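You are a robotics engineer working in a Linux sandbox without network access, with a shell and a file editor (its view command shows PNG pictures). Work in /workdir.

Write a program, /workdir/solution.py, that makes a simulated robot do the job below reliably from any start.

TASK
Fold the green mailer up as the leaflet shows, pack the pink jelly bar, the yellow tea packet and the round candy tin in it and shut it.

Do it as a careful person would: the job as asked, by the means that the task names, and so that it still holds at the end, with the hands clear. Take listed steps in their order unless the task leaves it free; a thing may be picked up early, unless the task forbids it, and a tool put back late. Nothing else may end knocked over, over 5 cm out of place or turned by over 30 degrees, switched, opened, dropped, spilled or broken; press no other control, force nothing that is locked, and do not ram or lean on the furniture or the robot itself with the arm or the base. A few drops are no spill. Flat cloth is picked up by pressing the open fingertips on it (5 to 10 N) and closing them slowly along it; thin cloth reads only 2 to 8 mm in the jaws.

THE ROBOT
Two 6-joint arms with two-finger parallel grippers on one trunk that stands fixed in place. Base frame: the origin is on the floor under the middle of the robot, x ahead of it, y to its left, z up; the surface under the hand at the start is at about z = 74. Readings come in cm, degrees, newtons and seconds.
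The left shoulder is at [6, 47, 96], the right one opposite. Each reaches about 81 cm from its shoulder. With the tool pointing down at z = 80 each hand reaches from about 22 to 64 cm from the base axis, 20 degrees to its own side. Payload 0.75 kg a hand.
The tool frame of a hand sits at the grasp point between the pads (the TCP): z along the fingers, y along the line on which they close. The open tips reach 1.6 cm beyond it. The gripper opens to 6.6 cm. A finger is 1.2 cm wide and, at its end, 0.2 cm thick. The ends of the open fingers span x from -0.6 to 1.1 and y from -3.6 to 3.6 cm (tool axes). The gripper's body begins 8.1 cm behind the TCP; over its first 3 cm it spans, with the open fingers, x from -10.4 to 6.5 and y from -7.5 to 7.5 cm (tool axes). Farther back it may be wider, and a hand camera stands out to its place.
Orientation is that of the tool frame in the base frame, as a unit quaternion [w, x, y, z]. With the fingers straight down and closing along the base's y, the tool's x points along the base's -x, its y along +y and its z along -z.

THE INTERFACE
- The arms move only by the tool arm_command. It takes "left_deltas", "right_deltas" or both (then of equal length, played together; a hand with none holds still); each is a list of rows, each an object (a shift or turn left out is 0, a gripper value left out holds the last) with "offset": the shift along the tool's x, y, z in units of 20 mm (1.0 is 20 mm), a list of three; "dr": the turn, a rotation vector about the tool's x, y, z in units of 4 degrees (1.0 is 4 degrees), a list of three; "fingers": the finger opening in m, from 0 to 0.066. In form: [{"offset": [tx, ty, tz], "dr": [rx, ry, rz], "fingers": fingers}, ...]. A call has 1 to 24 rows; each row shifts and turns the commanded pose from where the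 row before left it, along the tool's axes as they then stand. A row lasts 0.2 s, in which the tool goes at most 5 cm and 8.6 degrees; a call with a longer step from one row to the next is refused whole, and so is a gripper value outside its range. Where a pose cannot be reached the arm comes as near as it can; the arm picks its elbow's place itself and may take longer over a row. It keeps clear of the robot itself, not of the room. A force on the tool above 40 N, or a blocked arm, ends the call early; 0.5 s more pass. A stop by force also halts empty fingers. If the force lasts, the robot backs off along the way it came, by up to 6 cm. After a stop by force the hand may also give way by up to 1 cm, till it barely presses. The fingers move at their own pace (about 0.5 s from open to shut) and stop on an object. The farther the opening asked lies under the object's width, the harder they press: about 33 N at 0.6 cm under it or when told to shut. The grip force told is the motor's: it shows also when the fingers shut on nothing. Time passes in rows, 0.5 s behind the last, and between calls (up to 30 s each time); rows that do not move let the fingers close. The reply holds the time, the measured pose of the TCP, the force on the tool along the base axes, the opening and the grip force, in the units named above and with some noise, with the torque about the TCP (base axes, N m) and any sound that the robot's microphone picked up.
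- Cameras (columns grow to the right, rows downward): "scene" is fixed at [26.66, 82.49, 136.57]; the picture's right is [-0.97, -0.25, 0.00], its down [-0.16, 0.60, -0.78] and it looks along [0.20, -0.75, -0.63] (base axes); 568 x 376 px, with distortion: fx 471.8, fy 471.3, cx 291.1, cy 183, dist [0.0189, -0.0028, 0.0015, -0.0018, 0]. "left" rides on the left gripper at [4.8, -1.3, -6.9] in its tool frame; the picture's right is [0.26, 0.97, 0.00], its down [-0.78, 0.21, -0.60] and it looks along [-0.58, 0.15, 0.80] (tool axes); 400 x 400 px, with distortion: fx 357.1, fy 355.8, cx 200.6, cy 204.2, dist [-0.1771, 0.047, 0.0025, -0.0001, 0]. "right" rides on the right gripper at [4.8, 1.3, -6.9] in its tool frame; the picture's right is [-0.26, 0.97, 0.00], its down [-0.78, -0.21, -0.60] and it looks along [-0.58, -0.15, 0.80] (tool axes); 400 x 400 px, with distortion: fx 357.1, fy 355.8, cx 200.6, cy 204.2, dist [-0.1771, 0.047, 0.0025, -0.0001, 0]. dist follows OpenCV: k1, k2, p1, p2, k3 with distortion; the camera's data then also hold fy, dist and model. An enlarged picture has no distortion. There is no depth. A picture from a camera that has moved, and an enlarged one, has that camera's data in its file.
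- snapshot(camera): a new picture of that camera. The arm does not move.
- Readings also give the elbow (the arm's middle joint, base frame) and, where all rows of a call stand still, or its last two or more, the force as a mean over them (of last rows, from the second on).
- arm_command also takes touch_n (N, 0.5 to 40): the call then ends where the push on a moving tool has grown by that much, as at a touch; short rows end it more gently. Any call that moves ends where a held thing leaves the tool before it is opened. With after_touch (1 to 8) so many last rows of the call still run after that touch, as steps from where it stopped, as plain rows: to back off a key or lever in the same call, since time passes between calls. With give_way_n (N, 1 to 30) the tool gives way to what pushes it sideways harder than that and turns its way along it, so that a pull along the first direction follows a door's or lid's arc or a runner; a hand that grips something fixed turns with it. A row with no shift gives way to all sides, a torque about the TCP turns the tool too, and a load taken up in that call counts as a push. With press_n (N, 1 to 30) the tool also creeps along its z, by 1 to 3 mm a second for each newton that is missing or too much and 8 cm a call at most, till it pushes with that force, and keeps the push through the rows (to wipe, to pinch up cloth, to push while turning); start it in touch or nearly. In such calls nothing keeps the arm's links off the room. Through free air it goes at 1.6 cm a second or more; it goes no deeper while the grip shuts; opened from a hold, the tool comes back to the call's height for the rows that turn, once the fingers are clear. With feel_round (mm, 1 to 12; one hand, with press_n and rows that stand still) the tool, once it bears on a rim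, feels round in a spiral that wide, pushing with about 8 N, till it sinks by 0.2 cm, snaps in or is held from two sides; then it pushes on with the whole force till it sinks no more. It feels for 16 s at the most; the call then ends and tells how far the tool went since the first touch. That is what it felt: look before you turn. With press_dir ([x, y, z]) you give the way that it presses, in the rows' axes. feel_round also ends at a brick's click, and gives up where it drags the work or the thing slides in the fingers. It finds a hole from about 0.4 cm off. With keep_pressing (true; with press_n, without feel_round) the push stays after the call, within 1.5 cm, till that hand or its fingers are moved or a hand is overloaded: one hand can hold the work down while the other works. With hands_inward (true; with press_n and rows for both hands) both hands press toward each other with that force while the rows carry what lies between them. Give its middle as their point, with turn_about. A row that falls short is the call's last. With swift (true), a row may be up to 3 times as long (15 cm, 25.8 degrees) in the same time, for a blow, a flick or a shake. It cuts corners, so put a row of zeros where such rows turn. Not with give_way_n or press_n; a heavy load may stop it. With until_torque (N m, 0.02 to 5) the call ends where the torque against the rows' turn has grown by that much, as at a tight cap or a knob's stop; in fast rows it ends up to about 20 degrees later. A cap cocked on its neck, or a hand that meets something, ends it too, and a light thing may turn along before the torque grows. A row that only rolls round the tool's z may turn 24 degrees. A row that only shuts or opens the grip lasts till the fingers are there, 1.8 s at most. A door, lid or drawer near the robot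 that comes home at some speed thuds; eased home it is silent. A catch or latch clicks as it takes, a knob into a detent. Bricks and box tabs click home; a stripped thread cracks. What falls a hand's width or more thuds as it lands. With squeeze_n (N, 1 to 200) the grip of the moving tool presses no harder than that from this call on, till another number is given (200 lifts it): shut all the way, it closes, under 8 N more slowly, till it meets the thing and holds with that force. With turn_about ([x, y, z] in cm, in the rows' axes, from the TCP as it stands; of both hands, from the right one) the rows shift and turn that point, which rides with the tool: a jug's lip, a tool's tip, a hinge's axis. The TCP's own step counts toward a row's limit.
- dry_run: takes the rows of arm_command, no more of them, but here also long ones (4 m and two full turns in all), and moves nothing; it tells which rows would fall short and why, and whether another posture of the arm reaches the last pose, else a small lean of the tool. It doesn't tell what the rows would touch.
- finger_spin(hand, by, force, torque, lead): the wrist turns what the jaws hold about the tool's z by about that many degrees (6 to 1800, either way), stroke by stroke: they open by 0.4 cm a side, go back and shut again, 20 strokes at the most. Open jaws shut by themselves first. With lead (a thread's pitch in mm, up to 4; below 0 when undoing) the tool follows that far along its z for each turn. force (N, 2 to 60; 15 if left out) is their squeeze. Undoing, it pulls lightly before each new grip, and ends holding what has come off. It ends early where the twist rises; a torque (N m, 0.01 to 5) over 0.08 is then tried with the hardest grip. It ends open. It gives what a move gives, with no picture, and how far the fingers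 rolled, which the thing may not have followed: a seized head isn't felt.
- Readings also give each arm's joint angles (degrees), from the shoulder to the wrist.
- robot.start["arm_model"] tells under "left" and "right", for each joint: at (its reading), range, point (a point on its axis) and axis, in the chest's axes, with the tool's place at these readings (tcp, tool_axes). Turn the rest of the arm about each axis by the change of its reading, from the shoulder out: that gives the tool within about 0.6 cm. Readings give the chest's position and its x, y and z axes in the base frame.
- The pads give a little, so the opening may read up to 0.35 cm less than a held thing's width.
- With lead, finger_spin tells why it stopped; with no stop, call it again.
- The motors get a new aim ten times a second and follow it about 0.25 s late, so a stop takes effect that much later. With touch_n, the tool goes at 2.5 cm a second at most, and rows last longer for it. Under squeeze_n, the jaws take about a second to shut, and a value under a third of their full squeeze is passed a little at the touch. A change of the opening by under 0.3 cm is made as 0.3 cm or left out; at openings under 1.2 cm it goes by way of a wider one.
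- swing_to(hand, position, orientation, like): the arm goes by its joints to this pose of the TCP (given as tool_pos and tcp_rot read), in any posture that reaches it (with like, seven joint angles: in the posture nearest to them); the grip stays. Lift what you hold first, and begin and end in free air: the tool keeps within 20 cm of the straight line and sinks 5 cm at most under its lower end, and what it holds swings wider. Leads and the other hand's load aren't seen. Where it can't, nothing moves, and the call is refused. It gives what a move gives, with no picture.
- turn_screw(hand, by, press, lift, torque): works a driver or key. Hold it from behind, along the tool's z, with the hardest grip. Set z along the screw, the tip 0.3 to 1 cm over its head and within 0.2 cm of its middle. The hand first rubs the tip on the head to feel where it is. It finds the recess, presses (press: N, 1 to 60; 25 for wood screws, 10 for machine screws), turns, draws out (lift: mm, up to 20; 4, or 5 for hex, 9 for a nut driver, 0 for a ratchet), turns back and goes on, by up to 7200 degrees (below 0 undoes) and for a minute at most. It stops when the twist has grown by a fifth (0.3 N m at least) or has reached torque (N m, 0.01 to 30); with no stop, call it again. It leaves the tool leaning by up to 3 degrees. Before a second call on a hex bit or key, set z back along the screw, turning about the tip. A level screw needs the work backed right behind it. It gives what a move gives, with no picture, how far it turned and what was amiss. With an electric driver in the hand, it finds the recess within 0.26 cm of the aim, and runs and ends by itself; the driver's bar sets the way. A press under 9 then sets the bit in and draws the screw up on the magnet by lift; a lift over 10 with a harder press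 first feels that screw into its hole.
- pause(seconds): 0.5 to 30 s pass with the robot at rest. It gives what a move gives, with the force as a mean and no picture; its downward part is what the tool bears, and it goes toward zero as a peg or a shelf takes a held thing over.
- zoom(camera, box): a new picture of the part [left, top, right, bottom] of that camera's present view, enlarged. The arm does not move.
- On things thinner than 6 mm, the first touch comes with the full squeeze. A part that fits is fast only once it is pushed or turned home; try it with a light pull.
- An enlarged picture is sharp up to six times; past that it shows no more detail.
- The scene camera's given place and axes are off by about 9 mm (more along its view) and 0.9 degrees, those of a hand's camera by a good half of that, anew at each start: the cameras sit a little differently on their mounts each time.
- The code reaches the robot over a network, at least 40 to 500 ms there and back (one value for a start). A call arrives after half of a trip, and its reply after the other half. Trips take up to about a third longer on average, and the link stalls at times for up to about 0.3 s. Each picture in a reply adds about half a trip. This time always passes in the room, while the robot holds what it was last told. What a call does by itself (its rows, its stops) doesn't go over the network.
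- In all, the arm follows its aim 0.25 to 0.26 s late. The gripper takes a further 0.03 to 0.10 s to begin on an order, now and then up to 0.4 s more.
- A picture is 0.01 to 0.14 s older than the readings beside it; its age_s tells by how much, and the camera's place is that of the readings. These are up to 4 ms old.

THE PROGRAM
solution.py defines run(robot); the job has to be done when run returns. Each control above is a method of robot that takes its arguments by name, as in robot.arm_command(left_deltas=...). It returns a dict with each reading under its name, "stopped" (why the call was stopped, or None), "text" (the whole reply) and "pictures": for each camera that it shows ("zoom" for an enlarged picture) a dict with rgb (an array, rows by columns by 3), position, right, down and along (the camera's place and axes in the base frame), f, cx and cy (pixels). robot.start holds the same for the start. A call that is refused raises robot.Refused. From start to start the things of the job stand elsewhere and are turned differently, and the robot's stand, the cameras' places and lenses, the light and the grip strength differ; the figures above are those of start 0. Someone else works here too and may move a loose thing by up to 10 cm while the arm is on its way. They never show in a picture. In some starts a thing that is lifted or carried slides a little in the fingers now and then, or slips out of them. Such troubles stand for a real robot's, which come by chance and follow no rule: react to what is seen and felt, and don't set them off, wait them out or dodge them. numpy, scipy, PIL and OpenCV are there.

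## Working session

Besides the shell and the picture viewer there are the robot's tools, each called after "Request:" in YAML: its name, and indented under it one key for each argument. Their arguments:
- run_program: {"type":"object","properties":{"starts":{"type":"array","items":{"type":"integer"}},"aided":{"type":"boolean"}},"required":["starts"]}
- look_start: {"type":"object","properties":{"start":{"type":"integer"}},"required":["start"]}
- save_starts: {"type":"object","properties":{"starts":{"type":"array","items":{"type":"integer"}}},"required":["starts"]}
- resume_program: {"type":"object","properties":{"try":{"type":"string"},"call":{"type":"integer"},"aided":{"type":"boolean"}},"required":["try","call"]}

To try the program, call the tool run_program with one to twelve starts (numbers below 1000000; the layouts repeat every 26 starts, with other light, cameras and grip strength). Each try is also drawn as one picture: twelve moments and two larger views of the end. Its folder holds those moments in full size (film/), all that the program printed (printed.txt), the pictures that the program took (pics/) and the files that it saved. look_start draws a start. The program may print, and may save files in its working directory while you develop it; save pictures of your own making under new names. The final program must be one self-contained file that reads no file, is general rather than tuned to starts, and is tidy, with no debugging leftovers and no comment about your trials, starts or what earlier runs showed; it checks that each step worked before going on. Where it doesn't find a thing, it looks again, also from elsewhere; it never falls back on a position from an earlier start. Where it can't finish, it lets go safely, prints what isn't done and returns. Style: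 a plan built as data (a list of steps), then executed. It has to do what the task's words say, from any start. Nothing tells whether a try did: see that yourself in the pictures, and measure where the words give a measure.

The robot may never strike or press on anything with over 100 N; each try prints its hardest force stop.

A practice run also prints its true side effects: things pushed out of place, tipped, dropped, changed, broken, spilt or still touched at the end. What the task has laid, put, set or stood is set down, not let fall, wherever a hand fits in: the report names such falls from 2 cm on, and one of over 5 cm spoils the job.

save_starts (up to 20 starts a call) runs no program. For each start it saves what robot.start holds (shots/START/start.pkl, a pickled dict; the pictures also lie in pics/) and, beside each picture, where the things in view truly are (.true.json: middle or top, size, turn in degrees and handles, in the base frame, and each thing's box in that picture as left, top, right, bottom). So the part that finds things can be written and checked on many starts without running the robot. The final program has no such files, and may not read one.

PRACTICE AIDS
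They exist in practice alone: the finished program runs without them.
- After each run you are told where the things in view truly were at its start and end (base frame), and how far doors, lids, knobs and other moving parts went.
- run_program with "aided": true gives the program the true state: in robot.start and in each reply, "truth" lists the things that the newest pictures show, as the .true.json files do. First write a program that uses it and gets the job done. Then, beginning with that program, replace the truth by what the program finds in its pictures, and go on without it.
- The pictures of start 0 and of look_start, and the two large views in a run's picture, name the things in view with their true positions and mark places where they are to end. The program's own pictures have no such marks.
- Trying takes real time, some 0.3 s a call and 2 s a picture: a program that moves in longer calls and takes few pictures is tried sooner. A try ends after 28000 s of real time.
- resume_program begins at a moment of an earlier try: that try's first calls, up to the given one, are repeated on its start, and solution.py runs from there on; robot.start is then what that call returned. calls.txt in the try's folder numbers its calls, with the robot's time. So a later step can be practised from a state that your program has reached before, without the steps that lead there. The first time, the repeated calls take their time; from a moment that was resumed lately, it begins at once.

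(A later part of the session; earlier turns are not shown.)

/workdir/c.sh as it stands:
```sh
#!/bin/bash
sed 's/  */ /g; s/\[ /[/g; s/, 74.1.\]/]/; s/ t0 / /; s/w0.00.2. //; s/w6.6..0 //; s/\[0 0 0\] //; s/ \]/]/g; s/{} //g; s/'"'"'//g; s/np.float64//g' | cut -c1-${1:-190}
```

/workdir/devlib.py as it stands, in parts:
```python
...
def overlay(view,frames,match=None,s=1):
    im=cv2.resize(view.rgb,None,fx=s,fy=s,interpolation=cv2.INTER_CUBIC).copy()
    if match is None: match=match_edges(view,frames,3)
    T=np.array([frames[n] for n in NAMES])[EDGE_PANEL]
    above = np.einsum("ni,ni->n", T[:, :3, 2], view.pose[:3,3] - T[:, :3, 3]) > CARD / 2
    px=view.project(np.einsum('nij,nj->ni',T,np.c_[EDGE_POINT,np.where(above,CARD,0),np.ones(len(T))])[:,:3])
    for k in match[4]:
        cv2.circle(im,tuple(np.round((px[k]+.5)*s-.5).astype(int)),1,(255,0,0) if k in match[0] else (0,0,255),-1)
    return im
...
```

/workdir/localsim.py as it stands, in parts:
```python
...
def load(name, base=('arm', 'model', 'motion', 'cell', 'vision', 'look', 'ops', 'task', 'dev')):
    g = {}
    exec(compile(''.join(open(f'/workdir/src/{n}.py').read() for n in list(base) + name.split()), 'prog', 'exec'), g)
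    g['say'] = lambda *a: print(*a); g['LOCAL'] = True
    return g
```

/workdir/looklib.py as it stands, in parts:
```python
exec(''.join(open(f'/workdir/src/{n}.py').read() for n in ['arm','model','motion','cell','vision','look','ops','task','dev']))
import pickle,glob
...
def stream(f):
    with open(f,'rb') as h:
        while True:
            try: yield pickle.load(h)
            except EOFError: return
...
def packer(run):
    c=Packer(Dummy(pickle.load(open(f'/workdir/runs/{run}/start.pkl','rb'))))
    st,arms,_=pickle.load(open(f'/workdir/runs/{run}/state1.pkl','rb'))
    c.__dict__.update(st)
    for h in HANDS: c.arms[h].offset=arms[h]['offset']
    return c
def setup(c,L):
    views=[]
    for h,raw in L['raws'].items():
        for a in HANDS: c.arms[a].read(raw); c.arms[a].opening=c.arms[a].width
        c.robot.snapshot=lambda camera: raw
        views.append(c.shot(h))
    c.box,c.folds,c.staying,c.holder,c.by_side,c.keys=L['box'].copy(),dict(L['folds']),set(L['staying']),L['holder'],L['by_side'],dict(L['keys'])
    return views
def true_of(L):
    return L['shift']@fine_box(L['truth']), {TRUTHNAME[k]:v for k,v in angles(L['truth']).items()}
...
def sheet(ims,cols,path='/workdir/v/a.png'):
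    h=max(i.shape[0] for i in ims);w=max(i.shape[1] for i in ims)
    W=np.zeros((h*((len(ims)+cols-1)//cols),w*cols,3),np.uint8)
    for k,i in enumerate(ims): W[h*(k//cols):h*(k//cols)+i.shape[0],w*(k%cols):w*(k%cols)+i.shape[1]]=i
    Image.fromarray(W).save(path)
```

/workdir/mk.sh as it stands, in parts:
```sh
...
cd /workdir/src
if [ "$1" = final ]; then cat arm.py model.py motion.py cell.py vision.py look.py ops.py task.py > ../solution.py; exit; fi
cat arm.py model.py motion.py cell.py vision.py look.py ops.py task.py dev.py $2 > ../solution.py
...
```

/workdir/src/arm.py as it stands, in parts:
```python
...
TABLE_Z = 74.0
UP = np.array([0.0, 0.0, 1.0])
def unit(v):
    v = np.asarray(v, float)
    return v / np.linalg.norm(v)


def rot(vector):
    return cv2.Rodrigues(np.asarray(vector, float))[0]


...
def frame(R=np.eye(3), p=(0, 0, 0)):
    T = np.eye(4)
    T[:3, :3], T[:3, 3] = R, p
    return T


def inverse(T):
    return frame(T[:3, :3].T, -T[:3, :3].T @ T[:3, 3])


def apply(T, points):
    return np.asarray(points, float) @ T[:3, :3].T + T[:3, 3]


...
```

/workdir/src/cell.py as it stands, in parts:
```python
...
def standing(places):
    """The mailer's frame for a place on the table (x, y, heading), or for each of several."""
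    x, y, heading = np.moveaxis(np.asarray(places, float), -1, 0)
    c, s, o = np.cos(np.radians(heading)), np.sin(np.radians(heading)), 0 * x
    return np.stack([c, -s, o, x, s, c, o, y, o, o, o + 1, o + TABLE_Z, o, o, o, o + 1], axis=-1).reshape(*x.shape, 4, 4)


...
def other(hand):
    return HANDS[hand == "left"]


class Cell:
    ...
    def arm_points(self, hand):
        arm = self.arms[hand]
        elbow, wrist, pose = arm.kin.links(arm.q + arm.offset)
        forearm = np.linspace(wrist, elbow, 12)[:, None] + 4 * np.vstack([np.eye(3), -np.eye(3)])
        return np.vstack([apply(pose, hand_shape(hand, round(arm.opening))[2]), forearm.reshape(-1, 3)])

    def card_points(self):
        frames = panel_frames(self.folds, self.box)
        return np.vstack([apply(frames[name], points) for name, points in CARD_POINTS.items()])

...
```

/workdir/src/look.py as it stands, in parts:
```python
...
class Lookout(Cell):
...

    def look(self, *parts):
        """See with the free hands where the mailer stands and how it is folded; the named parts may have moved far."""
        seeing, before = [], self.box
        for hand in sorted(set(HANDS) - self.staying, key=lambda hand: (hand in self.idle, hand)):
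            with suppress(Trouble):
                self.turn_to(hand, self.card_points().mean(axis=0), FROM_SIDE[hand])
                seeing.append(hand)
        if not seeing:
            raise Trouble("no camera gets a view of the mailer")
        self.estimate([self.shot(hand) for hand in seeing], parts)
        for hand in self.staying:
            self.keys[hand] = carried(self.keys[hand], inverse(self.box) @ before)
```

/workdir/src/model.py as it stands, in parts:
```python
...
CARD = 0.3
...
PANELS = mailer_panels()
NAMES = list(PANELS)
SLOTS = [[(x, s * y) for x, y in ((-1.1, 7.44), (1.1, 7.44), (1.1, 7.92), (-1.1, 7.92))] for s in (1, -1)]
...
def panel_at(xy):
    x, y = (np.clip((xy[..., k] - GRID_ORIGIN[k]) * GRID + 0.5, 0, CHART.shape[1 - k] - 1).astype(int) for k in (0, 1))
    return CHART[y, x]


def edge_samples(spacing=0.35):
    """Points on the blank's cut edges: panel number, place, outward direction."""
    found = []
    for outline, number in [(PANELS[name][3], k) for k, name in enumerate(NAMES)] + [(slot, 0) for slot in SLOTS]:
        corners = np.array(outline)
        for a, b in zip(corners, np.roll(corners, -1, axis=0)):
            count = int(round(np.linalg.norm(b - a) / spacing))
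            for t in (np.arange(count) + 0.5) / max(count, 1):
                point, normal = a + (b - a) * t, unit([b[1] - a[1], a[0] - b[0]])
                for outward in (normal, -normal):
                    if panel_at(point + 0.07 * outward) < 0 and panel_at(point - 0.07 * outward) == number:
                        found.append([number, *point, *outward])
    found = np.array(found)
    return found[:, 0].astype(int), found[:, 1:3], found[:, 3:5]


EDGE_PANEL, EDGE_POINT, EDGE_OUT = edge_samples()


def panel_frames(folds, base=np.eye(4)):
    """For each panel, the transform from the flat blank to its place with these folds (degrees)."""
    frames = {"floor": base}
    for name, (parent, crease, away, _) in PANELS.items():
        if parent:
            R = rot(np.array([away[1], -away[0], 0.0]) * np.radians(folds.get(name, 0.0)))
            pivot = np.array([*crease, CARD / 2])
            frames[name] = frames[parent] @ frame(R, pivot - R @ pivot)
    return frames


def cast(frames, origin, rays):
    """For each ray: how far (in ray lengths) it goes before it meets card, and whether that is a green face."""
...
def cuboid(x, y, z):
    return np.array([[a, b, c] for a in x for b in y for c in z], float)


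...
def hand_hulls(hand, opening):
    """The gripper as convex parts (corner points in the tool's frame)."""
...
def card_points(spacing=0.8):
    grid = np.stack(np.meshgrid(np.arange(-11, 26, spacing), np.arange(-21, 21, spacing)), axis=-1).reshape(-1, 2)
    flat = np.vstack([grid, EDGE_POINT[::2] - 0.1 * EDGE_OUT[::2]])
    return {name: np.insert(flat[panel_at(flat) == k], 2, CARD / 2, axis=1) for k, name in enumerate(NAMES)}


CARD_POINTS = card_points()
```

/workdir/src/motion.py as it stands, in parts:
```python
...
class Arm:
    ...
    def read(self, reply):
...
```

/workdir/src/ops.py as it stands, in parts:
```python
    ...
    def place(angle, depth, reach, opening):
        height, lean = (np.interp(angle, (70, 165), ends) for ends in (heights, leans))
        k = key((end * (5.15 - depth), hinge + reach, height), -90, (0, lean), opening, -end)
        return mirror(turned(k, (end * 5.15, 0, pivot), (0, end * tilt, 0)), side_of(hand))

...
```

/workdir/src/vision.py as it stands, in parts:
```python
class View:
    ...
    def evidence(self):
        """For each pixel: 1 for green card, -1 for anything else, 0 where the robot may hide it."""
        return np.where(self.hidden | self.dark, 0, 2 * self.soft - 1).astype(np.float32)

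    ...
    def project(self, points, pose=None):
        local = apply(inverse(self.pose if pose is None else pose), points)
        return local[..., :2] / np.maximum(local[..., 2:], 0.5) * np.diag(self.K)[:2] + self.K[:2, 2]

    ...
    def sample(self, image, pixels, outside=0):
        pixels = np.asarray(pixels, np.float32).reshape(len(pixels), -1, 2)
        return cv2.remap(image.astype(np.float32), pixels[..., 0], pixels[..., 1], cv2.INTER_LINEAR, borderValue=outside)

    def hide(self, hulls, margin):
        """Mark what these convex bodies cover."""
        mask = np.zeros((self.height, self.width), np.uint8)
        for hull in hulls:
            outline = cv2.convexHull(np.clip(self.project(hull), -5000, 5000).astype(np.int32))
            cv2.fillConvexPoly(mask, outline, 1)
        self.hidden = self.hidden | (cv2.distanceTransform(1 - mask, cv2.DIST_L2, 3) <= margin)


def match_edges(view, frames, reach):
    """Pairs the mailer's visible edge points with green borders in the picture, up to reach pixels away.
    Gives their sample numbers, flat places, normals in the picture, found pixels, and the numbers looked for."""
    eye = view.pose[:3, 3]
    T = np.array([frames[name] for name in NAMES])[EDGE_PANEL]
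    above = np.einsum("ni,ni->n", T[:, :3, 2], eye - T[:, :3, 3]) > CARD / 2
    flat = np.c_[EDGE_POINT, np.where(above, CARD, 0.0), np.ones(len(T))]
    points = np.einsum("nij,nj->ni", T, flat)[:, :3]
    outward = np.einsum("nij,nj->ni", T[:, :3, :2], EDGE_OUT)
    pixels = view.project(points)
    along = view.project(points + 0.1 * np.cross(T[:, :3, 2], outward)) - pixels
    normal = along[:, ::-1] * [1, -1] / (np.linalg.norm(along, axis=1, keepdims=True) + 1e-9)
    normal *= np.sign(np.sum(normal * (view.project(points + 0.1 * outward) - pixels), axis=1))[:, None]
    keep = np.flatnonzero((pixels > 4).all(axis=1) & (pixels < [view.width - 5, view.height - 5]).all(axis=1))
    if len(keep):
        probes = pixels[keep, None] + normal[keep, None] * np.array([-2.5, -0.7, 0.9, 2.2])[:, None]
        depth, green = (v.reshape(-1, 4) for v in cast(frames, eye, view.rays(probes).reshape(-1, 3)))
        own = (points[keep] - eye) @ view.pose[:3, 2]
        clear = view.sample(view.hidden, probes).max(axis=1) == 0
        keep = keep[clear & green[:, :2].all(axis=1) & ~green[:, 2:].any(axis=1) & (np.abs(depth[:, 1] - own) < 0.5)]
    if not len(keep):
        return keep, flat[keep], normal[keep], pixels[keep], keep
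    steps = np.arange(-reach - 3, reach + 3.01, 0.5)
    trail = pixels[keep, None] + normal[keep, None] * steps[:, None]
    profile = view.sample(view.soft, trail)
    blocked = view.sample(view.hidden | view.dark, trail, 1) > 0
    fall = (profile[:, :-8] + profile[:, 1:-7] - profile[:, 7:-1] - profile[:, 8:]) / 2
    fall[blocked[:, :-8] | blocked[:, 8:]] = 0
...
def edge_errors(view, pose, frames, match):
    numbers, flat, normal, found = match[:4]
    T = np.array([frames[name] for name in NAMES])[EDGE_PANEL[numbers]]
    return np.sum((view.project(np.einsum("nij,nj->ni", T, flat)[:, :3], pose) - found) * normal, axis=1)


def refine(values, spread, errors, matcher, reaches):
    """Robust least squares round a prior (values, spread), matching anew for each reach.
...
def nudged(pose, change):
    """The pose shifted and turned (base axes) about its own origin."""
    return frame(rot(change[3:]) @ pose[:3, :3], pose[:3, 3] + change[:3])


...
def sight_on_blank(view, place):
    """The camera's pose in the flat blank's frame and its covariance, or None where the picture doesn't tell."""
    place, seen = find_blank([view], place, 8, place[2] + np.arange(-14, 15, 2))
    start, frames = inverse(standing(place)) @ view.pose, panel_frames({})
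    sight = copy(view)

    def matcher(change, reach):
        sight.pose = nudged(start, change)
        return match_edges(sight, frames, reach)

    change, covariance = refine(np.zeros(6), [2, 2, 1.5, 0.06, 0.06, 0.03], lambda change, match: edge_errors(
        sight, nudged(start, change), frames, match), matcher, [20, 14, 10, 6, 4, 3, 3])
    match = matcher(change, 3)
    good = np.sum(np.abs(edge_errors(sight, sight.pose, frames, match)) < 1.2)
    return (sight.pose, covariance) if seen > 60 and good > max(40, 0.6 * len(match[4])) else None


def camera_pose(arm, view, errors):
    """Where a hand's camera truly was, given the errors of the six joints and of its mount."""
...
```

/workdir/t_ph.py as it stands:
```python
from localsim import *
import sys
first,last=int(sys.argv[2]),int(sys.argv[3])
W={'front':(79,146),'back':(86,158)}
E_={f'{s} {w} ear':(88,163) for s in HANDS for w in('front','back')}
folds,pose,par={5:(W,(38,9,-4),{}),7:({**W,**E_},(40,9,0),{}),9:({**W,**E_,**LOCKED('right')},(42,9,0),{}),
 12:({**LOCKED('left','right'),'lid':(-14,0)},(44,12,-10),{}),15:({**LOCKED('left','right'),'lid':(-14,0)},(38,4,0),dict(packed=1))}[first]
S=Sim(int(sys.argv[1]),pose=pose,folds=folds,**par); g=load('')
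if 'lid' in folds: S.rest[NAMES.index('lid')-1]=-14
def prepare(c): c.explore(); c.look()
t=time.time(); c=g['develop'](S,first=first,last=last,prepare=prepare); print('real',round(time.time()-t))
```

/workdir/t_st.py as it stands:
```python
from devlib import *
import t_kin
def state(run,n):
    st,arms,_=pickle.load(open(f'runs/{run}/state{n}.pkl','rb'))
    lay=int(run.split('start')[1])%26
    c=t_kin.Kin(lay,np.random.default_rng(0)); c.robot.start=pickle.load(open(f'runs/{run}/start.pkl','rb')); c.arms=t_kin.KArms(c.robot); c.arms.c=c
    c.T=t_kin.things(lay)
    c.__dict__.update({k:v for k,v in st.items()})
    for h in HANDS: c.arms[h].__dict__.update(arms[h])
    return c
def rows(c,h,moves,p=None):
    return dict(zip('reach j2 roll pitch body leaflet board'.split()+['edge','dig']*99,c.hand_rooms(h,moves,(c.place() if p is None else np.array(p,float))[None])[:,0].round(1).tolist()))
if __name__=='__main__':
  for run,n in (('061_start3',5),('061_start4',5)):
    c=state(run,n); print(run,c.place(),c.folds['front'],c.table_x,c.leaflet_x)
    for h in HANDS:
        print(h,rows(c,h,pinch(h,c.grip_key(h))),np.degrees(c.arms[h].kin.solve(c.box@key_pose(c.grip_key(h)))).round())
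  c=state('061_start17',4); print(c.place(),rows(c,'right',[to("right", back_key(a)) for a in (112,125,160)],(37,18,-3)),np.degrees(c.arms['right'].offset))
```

View /workdir/v/a.png

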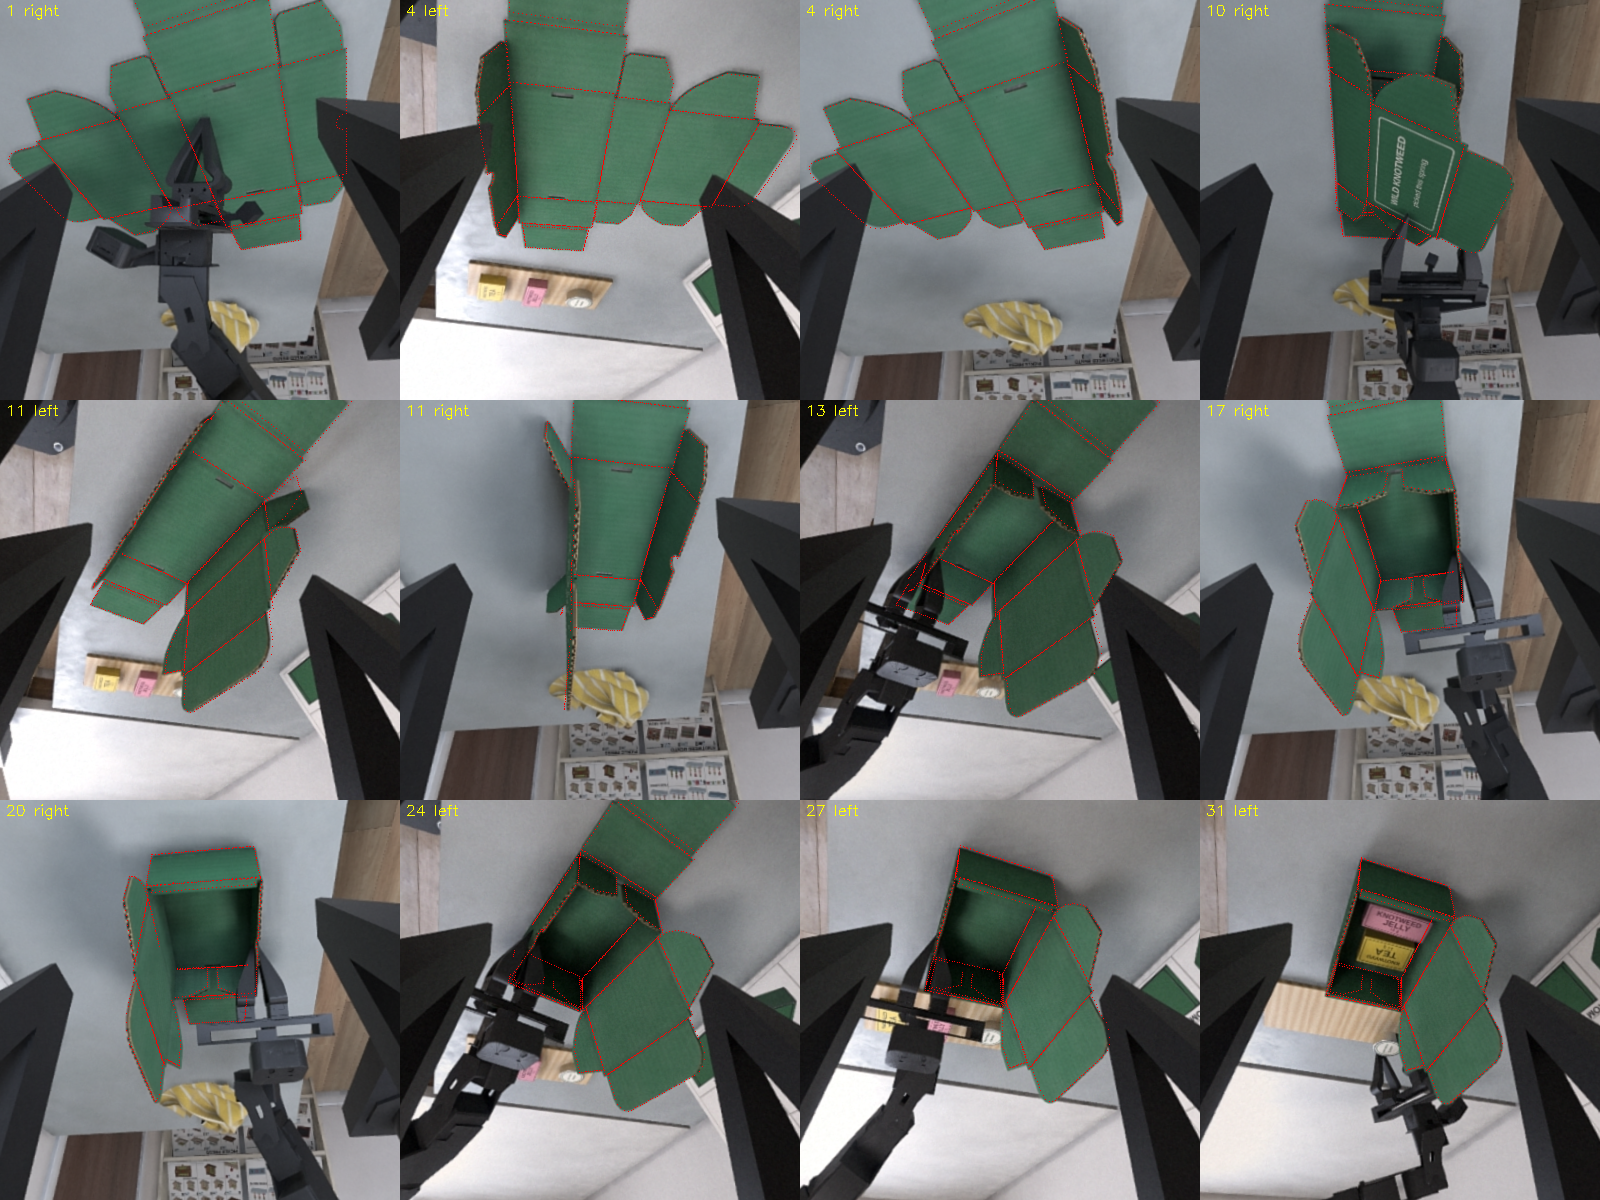

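```bash
cd /workdir; cat > t_v3.py <<'E'
exec(open('looklib.py').read())
ims=[[],[],[]]
for run,num,pick in (('061_start14',5,-1),('061_start22',6,-1),('061_start6',19,-1),('061_start0',5,-1)):
    c=packer(run); L=[L for L in stream(f'runs/{run}/looks.pkl') if L['number']==num][pick]
    B,f=true_of(L); v=setup(c,L)[0]
    r,g,b=(cv2.GaussianBlur(v.rgb.astype(np.float32),(0,0),0.7)/v.cast/3**.5).transpose(2,0,1)
    warm=(r-g)/(r+g+20)
    ridge=cv2.morphologyEx(warm,cv2.MORPH_TOPHAT,np.ones((7,7)))
    u,w=v.project(apply(B,(0,0,6))).astype(int); u=np.clip(u,100,300); w=np.clip(w,100,300)
    crop=lambda a: cv2.resize(a[w-100:w+100,u-100:u+100],None,fx=2,fy=2,interpolation=cv2.INTER_CUBIC)
    ims[0].append(crop(v.rgb)); ims[1].append(crop(np.dstack([np.clip(ridge*1000,0,255).astype(np.uint8)]*3)))
    ims[2].append(crop(np.dstack([(v.evidence()*127+128).astype(np.uint8)]*3)))
sheet(sum(ims,[]),4)
E
python t_v3.py
```

```text
(no output)
```

View /workdir/v/a.png

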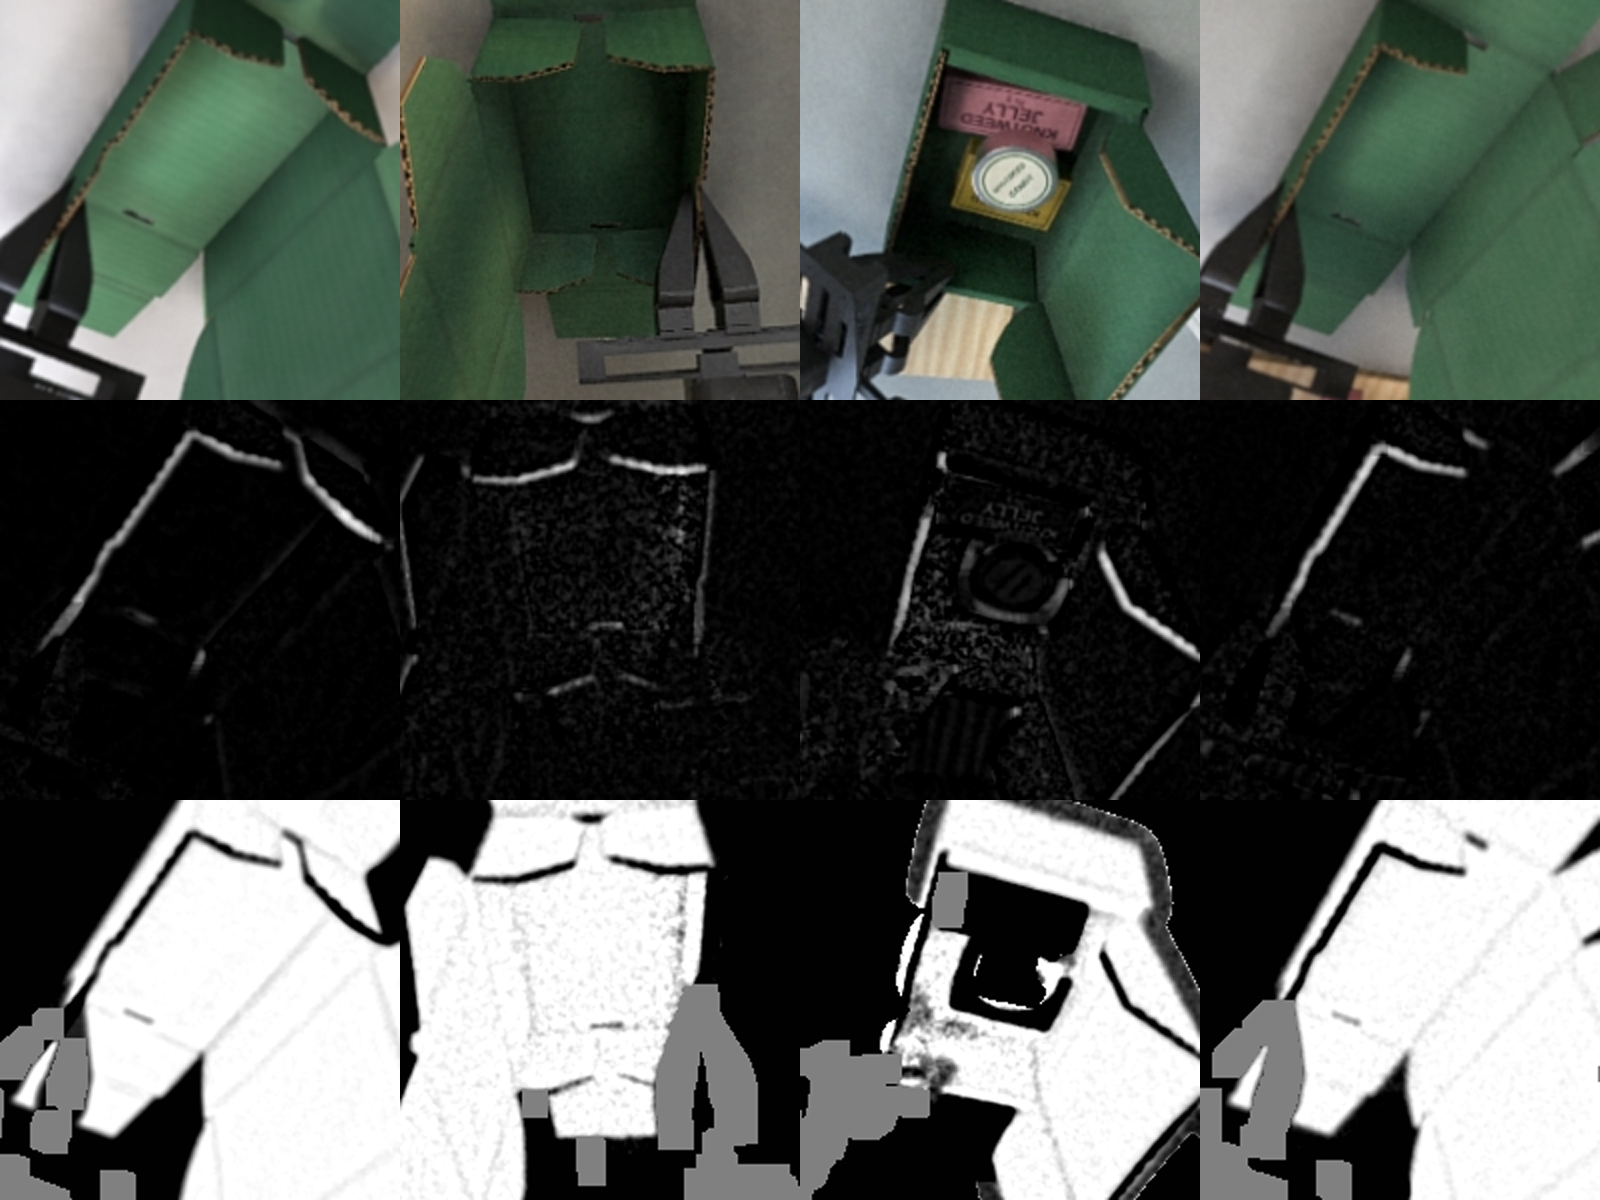

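```bash
cd /workdir; cp -r src old/src_ctx14a; python - <<'E'
import re
p='src/model.py'; s=open(p).read()
old=s[s.index('def edge_samples'):s.index('def panel_frames')]
new='''def edge_samples(spacing=0.35):
    """Points on the panels' outlines: panel number, place, outward direction, and whether the card is cut there."""
    found = []
    for outline, number in [(PANELS[name][3], k) for k, name in enumerate(NAMES)] + [(slot, 0) for slot in SLOTS]:
        corners = np.array(outline)
        for a, b in zip(corners, np.roll(corners, -1, axis=0)):
            count = int(round(np.linalg.norm(b - a) / spacing))
            for k in range(count):
                point, normal = a + (b - a) * (k + 0.5) / count, unit([b[1] - a[1], a[0] - b[0]])
                for outward in (normal, -normal):
                    beyond = panel_at(point + 0.07 * outward)
                    if panel_at(point - 0.07 * outward) == number != beyond:
                        found.append([number, *point, *outward, beyond < 0, k % 2])
    found = np.array(found)
    return found[:, 0].astype(int), found[:, 1:3], found[:, 3:5], found[:, 5] > 0, found[:, 6] > 0


EDGE_PANEL, EDGE_POINT, EDGE_OUT, EDGE_CUT, EDGE_ODD = edge_samples()
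CORNERS = np.array([[*corner, CARD / 2, 1] for name in NAMES for corner in PANELS[name][3]])
CORNER_PANEL = np.array([k for k, name in enumerate(NAMES) for _ in PANELS[name][3]])


'''
s=s.replace(old,new)
s=s.replace("flat = np.vstack([grid, EDGE_POINT[::2] - 0.1 * EDGE_OUT[::2]])","flat = np.vstack([grid, (EDGE_POINT - 0.1 * EDGE_OUT)[EDGE_CUT][::2]])")
open(p,'w').write(s)

p='src/vision.py'; s=open(p).read()
s=s.replace('''    flat = np.c_[EDGE_POINT, np.where(above, CARD, 0.0), np.ones(len(T))]''','''    flat = np.c_[EDGE_POINT, CARD * np.where(EDGE_CUT, above, EDGE_ODD), np.ones(len(T))]''')
s=s.replace('''        keep = keep[clear & green[:, :2].all(axis=1) & ~green[:, 2:].any(axis=1) & (np.abs(depth[:, 1] - own) < 0.5)]''',
'''        green = np.where(EDGE_CUT[keep, None], green, np.isfinite(depth))
        keep = keep[clear & green[:, :2].all(axis=1) & ~green[:, 2:].any(axis=1) & (np.abs(depth[:, 1] - own) < 0.5)]''')
open(p,'w').write(s)
E
cat > src/fit.py <<'E'


# The mailer's state: its place (x, y, heading), its tilt about its own x and y, and its folds.
FOLDS = {name: 5 + k for k, name in enumerate(NAMES[1:])}
# For each kind of panel: the least and the greatest fold, and how much it may have changed unnoticed.
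FOLD_RANGES = {"front": (-3, 120, 8), "back": (-3, 160, 5), "lid": (-50, 100, 6), "flap": (-10, 130, 5), "ear": (-60, 125, 8),
               "wing": (-20, 130, 6), "outer": (-3, 100, 3), "top": (-3, 100, 3), "inner": (-3, 125, 3)}


def fold_range(name):
    return FOLD_RANGES[name.split()[-1]]


def state_frames(state):
    tilt = frame(rot(np.radians([state[3], state[4], 0])))
    return panel_frames({name: state[k] for name, k in FOLDS.items()}, standing(state[:3]) @ tilt)


def carried_by(name):
    """The numbers of a panel and of all that hang on it."""
    return [NAMES.index(name)] + sum((carried_by(child) for child in NAMES if PANELS[child][0] == name), [])


class Sight:
    """What one view tells of the mailer: where there is card, and where its brown cut edges run."""

    def __init__(self, view, excused):
        self.view = view
        card = 2 * cv2.morphologyEx(view.soft, cv2.MORPH_CLOSE, np.ones((5, 5))) - 1
        self.card = np.where(view.hidden, 0, np.where(excused | view.dark, np.maximum(card, 0), card)).astype(np.float32)
        view.dark = view.dark | excused & ~view.green
        r, g, _ = (cv2.GaussianBlur(view.rgb.astype(np.float32), (0, 0), 0.7) / view.cast / np.sqrt(3)).transpose(2, 0, 1)
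        ridge = cv2.morphologyEx((r - g) / (r + g + 20), cv2.MORPH_TOPHAT, np.ones((7, 7)))
        self.cuts = (cv2.GaussianBlur(np.clip(ridge / 0.1 - 0.3, 0, 1), (0, 0), 1.2) * ~(view.hidden | view.dark)).astype(np.float32)

    def silhouette(self, T):
        pixels = self.view.project(np.einsum("nij,nj->ni", T[CORNER_PANEL], CORNERS)[:, :3])
        pixels = np.clip(8 * pixels + 0.5, -30000, 30000).astype(np.int32)
        mask = np.zeros(self.card.shape, np.uint8)
        for k in range(len(NAMES)):
            cv2.fillPoly(mask, [pixels[CORNER_PANEL == k]], 1, cv2.LINE_8, 3)
        return mask

    def score(self, frames, panels=()):
        """How much card (cm2) the panels cover, and how well the cut edges of the given ones lie on brown lines."""
        view, T = self.view, np.array([frames[name] for name in NAMES])
        mask, eye = self.silhouette(T), view.pose[:3, 3]
        score = cv2.mean(self.card, mask)[0] * cv2.countNonZero(mask) / 80
        own = np.flatnonzero(EDGE_CUT & np.isin(EDGE_PANEL, panels))
        if len(own):
            T = T[EDGE_PANEL[own]]
            points = np.einsum("nij,nj->ni", T[:, :3, :2], EDGE_POINT[own]) + T[:, :3, 3] + T[:, :3, 2] * CARD / 2
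            rays = points - eye
            facing = -np.einsum("nij,nj,ni->n", T[:, :3, :2], EDGE_OUT[own], rays) / np.linalg.norm(rays, axis=1)
            shown = np.clip(2 * facing, 0, 1) * (cast(frames, eye, rays)[0] > 0.985)
            score += 0.6 * shown @ (view.sample(self.cuts, view.project(points))[:, 0] - 0.15)
        return score

    def misfit(self, frames):
        """The area (cm2) of card that the model misses or has too much."""
        mask = self.silhouette(np.array([frames[name] for name in NAMES]))
        labels = cv2.connectedComponents((self.card > 0.3).astype(np.uint8) | mask)[1]
        wrong = np.where(mask, self.card < -0.5, np.isin(labels, labels[mask > 0][::50]))
        return cv2.countNonZero(cv2.morphologyEx(wrong.astype(np.uint8), cv2.MORPH_OPEN, np.ones((5, 5)))) / 80


def search_place(sights, state):
    """The place within a hand's width of the given one where most of the card lies on green."""
    frames = state_frames(np.r_[0, 0, 0, state[3:]])
    points = np.vstack([apply(frames[name], points) for name, points in CARD_POINTS.items()])[::11]
    places = state[:3] + np.array(list(product(np.arange(-12, 13, 1.5), np.arange(-12, 13, 1.5), range(-48, 49, 8))))
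    points = np.einsum("pij,nj->pni", standing(places)[:, :3], np.insert(points - TABLE_Z * UP, 3, 1, axis=1))
    scores = sum(sight.view.sample(cv2.blur(sight.card, (9, 9)), sight.view.project(points), -0.3).mean(axis=1) for sight in sights)
    return np.r_[places[np.argmax(scores - np.linalg.norm((places - state[:3]) / [300, 300, 1000], axis=1))], state[3:]]


def scan_mailer(sights, state, loose):
    """Improve the place and each fold in turn by trying values."""
    def best(changes, panels=(), costs=0):
        scores = [sum(sight.score(frames, panels) for sight in sights) for frames in map(state_frames, state + changes)]
        return state + changes[np.argmax(np.array(scores) - costs)]

    prior, axes = state, np.eye(len(state))
    shifts = np.vstack([0 * axes[0], axes[:3], -axes[:3]]) * np.r_[1, 1, 3, np.zeros(len(state) - 3)]
    for steps, stride in (((1, 1, 0.5, 0.5, 0.25), 5), ((0.5, 0.25, 0.25, 0.12), 2)):
        for step in steps:
            state = best(step * shifts, costs=0.3 * shifts.any(axis=1))
        for name in sorted(FOLDS, key=lambda name: name not in loose):
            k, (low, high, spread) = FOLDS[name], fold_range(name)
            changes = stride * np.arange(-40, 41)
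            changes = changes[np.abs(changes) <= (10 if stride == 2 else 200 if name in loose else 6 * spread)]
            changes = changes[(changes == 0) | (state[k] + changes >= low) & (state[k] + changes <= high)]
            away = (state[k] + changes - prior[k]) / spread
            costs = np.log1p(away ** 2) * (0.15 if name in loose else 0.8)
            state = best(np.outer(changes, axes[k]), carried_by(name), costs)
    return state


def refine_mailer(sights, state):
    """Fit the whole state to the borders of the green, allowing each camera to be turned a little."""
    def parts(values):
        poses = [nudged(sight.view.pose, np.r_[0, 0, 0, turn]) for sight, turn in zip(sights, values[len(state):].reshape(-1, 3))]
        return zip((sight.view for sight in sights), poses), state_frames(values[:len(state)])

    def matcher(values, reach):
        cameras, frames = parts(values)
        return [match_edges(view.posed(pose), frames, reach) for view, pose in cameras]

    def errors(values, matches):
        cameras, frames = parts(values)
        return np.concatenate([edge_errors(*camera, frames, match) for camera, match in zip(cameras, matches)])

    spread = np.r_[0.6, 0.6, 2, 0.7, 0.7, [0.7 * fold_range(name)[2] for name in FOLDS], [0.002] * 3 * len(sights)]
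    return refine(np.r_[state, np.zeros(3 * len(sights))], spread, errors, matcher, [6, 4, 3, 3])[0][:len(state)]


def fit_mailer(sights, state, loose):
    state = refine_mailer(sights, scan_mailer(sights, state, loose))
    return np.mean([sight.misfit(state_frames(state)) for sight in sights]), state
E
python - <<'E'
p='/workdir/src/vision.py'; s=open(p).read()
old=s[s.index('    def hide(self'):s.index('def match_edges')]
new='''    def posed(self, pose):
        view = copy(self)
        view.pose = pose
        return view

    def covered(self, hulls, margin):
        """The pixels that these convex bodies cover."""
        mask = np.zeros((self.height, self.width), np.uint8)
        for hull in hulls:
            if apply(inverse(self.pose), hull)[:, 2].min() > 3:
                cv2.fillConvexPoly(mask, cv2.convexHull(self.project(hull).astype(np.int32)), 1)
        return cv2.distanceTransform(1 - mask, cv2.DIST_L2, 3) <= margin


'''
s=s.replace(old,new)
s=s.replace('''    sight = copy(view)

    def matcher(change, reach):
        sight.pose = nudged(start, change)
        return match_edges(sight, frames, reach)

    change, covariance = refine(np.zeros(6), [2, 2, 1.5, 0.06, 0.06, 0.03], lambda change, match: edge_errors(
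        sight, nudged(start, change), frames, match), matcher, [20, 14, 10, 6, 4, 3, 3])
    match = matcher(change, 3)
    good = np.sum(np.abs(edge_errors(sight, sight.pose, frames, match)) < 1.2)
    return (sight.pose, covariance) if seen > 60 and good > max(40, 0.6 * len(match[4])) else None
''','''
    def matcher(change, reach):
        return match_edges(view.posed(nudged(start, change)), frames, reach)

    def errors(change, match):
        return edge_errors(view, nudged(start, change), frames, match)

    change, covariance = refine(np.zeros(6), [2, 2, 1.5, 0.06, 0.06, 0.03], errors, matcher, [20, 14, 10, 6, 4, 3, 3])
    match = matcher(change, 3)
    good = np.sum(np.abs(errors(change, match)) < 1.2)
    return (nudged(start, change), covariance) if seen > 60 and good > max(40, 0.6 * len(match[4])) else None
''')
open(p,'w').write(s)
p='/workdir/src/look.py'; s=open(p).read()
s=s.replace('''    def look(self, *parts):''','''    def sight(self, view):
        """The view's evidence, without what the other arm or the packed things may hide."""
        arm = self.arms[other(view.hand)]
        hulls = [apply(arm.true, hull) for hull in hand_hulls(arm.hand, arm.width)]
        forearm = self.arm_points(arm.hand)[-72:]
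        hulls += [forearm[k:k + 18] for k in range(0, 60, 12)] + [np.vstack([forearm[:6], hulls[3]])]
        if self.packed:
            hulls.append(apply(self.box, cuboid((-4, 4.6), (-5.5, 5.5), (1, 3))))
        return Sight(view, view.covered(hulls, 3))

    def estimate(self, views, parts):
        sights = list(map(self.sight, views))
        state = np.r_[self.place(), 0, 0, list(self.folds.values())]
        self.misfit, state = fit_mailer(sights, state, parts)
        self.box, self.folds = standing(state[:3]), dict(zip(FOLDS, state[5:]))

    def look(self, *parts):''')
open(p,'w').write(s)
E
sed -i "s/'vision','look'/'vision','fit','look'/" looklib.py devlib.py; grep -ln "'vision'" *.py; sed -i 's/vision.py look.py/vision.py fit.py look.py/g' mk.sh; grep -n "vision" t_kin.py t_st.py t_all.py t_ph.py loc.py | head
cat > t_v4.py <<'E'
exec(open('looklib.py').read())
out=[]
for run in sys.argv[2:]:
    c=packer(run)
    for k,L in enumerate(stream(f'runs/{run}/looks.pkl')):
        B,f=true_of(L); views=setup(c,L); c.packed=['x']*(L['number']>12)
        t=time.process_time()
        try: c.estimate(views,L['parts']); ok=True
        except Trouble: ok=False
        t=time.process_time()-t
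        d=inverse(B)@c.box
        out.append(dict(run=run,k=k,number=L['number'],parts=L['parts'],hands=''.join(h[0] for h in L['raws']),d=np.r_[d[:2,3],np.degrees(np.arctan2(d[1,0],d[0,0]))],err={n:c.folds[n]-v for n,v in f.items()},true=f,prior=L['folds'],misfit=c.misfit,t=t,box=c.box,folds=c.folds,ok=ok,tilt=[t['tilt'] for t in L['truth'] if t['name']=='green mailer']))
pickle.dump(out,open(sys.argv[1],'wb'))
E
cat > t_v5.py <<'E'
import pickle,sys,numpy as np,glob
np.set_printoptions(precision=2,suppress=True,linewidth=170)
R=sum((pickle.load(open(f,'rb')) for f in glob.glob('/tmp/est*.pkl')),[])
ab=lambda k:''.join(w[0] for w in k.split())+'l'*(k=='flap')
D=np.array([r['d'] for r in R]); print(len(R),'cpu',np.mean([r['t'] for r in R]).round(2),'mean',D.mean(0),'p50/90/99',np.percentile(abs(D),[50,90,99],axis=0).T,'misfit',np.percentile([r['misfit'] for r in R],[50,90,97]))
for n in sorted({n for r in R for n in r['err']}):
    e=np.array([r['err'][n] for r in R if n in r['err'] and (n in r['parts'])]); a=np.array([r['err'][n] for r in R if n in r['err']])
    print(ab(n),len(e),len(e) and (np.median(e).round(1),np.percentile(abs(e),90).round(1),abs(e).max().round()),'| all',np.percentile(abs(a),[50,90,99]).round(1),end='\n')
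lim=float(sys.argv[1]) if len(sys.argv)>1 else 1
for r in R:
    bad={ab(n):f"{r['prior'][n]:.0f}>{r['true'][n]+e:.0f}/{r['true'][n]:.0f}" for n,e in r['err'].items() if abs(e)>lim*(5 if n in r['parts'] else 10)}
    if bad or np.any(abs(r['d'])>lim*np.array([.5,.5,2])) or r['misfit']>lim*6: print(r['run'][2:].replace('_start',':'),r['k'],'s',r['number'],r['hands'],*map(ab,r['parts']),r['d'].round(1),f"m{r['misfit']:.0f}",r['tilt'],*(k+'='+v for k,v in bad.items()))
E
export OMP_NUM_THREADS=1 OPENBLAS_NUM_THREADS=1; (python t_v4.py /tmp/est1.pkl 061_start7 & python t_v4.py /tmp/est2.pkl 061_start22; wait); python t_v5.py | sed 's/np.float64//g'
```

```text
devlib.py
localsim.py
looklib.py
85 cpu 0.63 mean [-0.08 -0.06 -0.14] p50/90/99 [[0.06 0.22 0.57]
 [0.13 0.34 0.46]
 [0.28 0.67 1.01]] misfit [ 0.13  5.39 16.23]
b 6 ((-0.9), (5.7), (6.0)) | all [0.5 1.5 6. ]
fl 0 0 | all [0.8 1.7 2.1]
f 14 ((1.3), (3.7), (4.0)) | all [ 1.7  3.  13.2]
lbe 2 ((8.3), (14.5), (16.0)) | all [ 1.8  8.6 15.5]
lfe 2 ((6.5), (10.0), (11.0)) | all [1.4 4.8 7.7]
li 2 ((-1.7), (2.2), (2.0)) | all [0.2 1.  1.7]
lo 4 ((-0.1), (2.0), (3.0)) | all [0.6 2.2 2.8]
lt 2 ((0.5), (1.0), (1.0)) | all [0.2 0.8 1.3]
lw 0 0 | all [0.7 1.9 4.3]
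l 0 0 | all [0.5 1.4 8.5]
rbe 2 ((7.3), (10.5), (11.0)) | all [2.2 5.  9.1]
rfe 2 ((4.0), (4.5), (5.0)) | all [2.  5.  5.7]
ri 2 ((2.5), (6.5), (7.0)) | all [0.1 0.8 3.5]
ro 4 ((-4.3), (9.6), (10.0)) | all [0.8 2.5 9.5]
rt 2 ((1.7), (2.4), (3.0)) | all [0.1 0.6 2.1]
rw 0 0 | all [0.6 2.4 5. ]
1:22 11 s 4 rl f [ 0.  -0.2 -0.1] m11 [0]
1:22 12 s 4 r b [-0.  -0.  -0.6] m1 [1] b=138>143/138
1:22 15 s 5 l lfe lbe [-0.  -0.1 -0.5] m8 [0] lfe=88>102/91 lbe=88>108/92
1:22 21 s 8 r ro rt ri [-1.3  0.2 -0.7] m21 [1] f=88>105/89 ro=90>80/90
1:22 22 s 9 r [-0.1  0.1 -0.5] m20 [1]
1:22 23 s 9 r l [ 0.   0.2 -0.7] m0 [0] lbe=92>82/92
1:22 31 s 13 l [-0.2 -0.4  0.3] m6 [0]
1:22 32 s 14 l [-0.2 -0.4 -0.2] m6 [0]
1:22 36 s 17 r rw [-0.1  0.1 -0.6] m19 [0]
1:22 37 s 18 lr f [-0.1 -0.1 -0.7] m13 [0]
1:22 42 s 20 lr l [-0.   0.1 -0.5] m0 [0] f=90>100/89
1:7 10 s 4 r b [-0.2  0.   0.3] m0 [0] b=138>144/138
1:7 17 s 6 r rfe rbe [-0.1  0.  -0.2] m0 [0] rbe=88>100/89
1:7 20 s 8 r ro rt ri [-0.4  0.4 -0.4] m0 [0] f=88>101/88 ri=96>105/98 ro=90>80/90
1:7 22 s 9 r l [-0.1  0.2 -0.1] m0 [1] lbe=91>76/91
```

```bash
cd /workdir; cat > t_v6.py <<'E'
exec(open('looklib.py').read())
ims=[]
for a in sys.argv[1:]:
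    run,k=a.rsplit(':',1); run='06'+run.replace(':','_start'); c=packer(run)
    L=list(stream(f'runs/{run}/looks.pkl'))[int(k)]; views=setup(c,L); c.packed=['x']*(L['number']>12)
    try: c.estimate(views,L['parts'])
    except Trouble as e: print(a,e)
    for v in views:
        im=outline(v,panel_frames(c.folds,c.box),2,(255,0,0))
        if L['truth']:
            B,f=true_of(L); im=outline(v,panel_frames({**c.folds,**f},B),2,(255,255,0),im)
        u,w=np.clip(2*v.project(c.card_points().mean(axis=0)).astype(int),260,540)
        im=im[w-260:w+260,u-260:u+260].copy(); cv2.putText(im,f'{a} {v.hand}',(5,15),0,0.5,(255,255,0)); ims.append(im)
sheet(ims,3)
E
python t_v6.py 1:22:15 1:22:21 1:22:22 1:22:36 1:7:17 1:7:20
```

```text
(no output)
```

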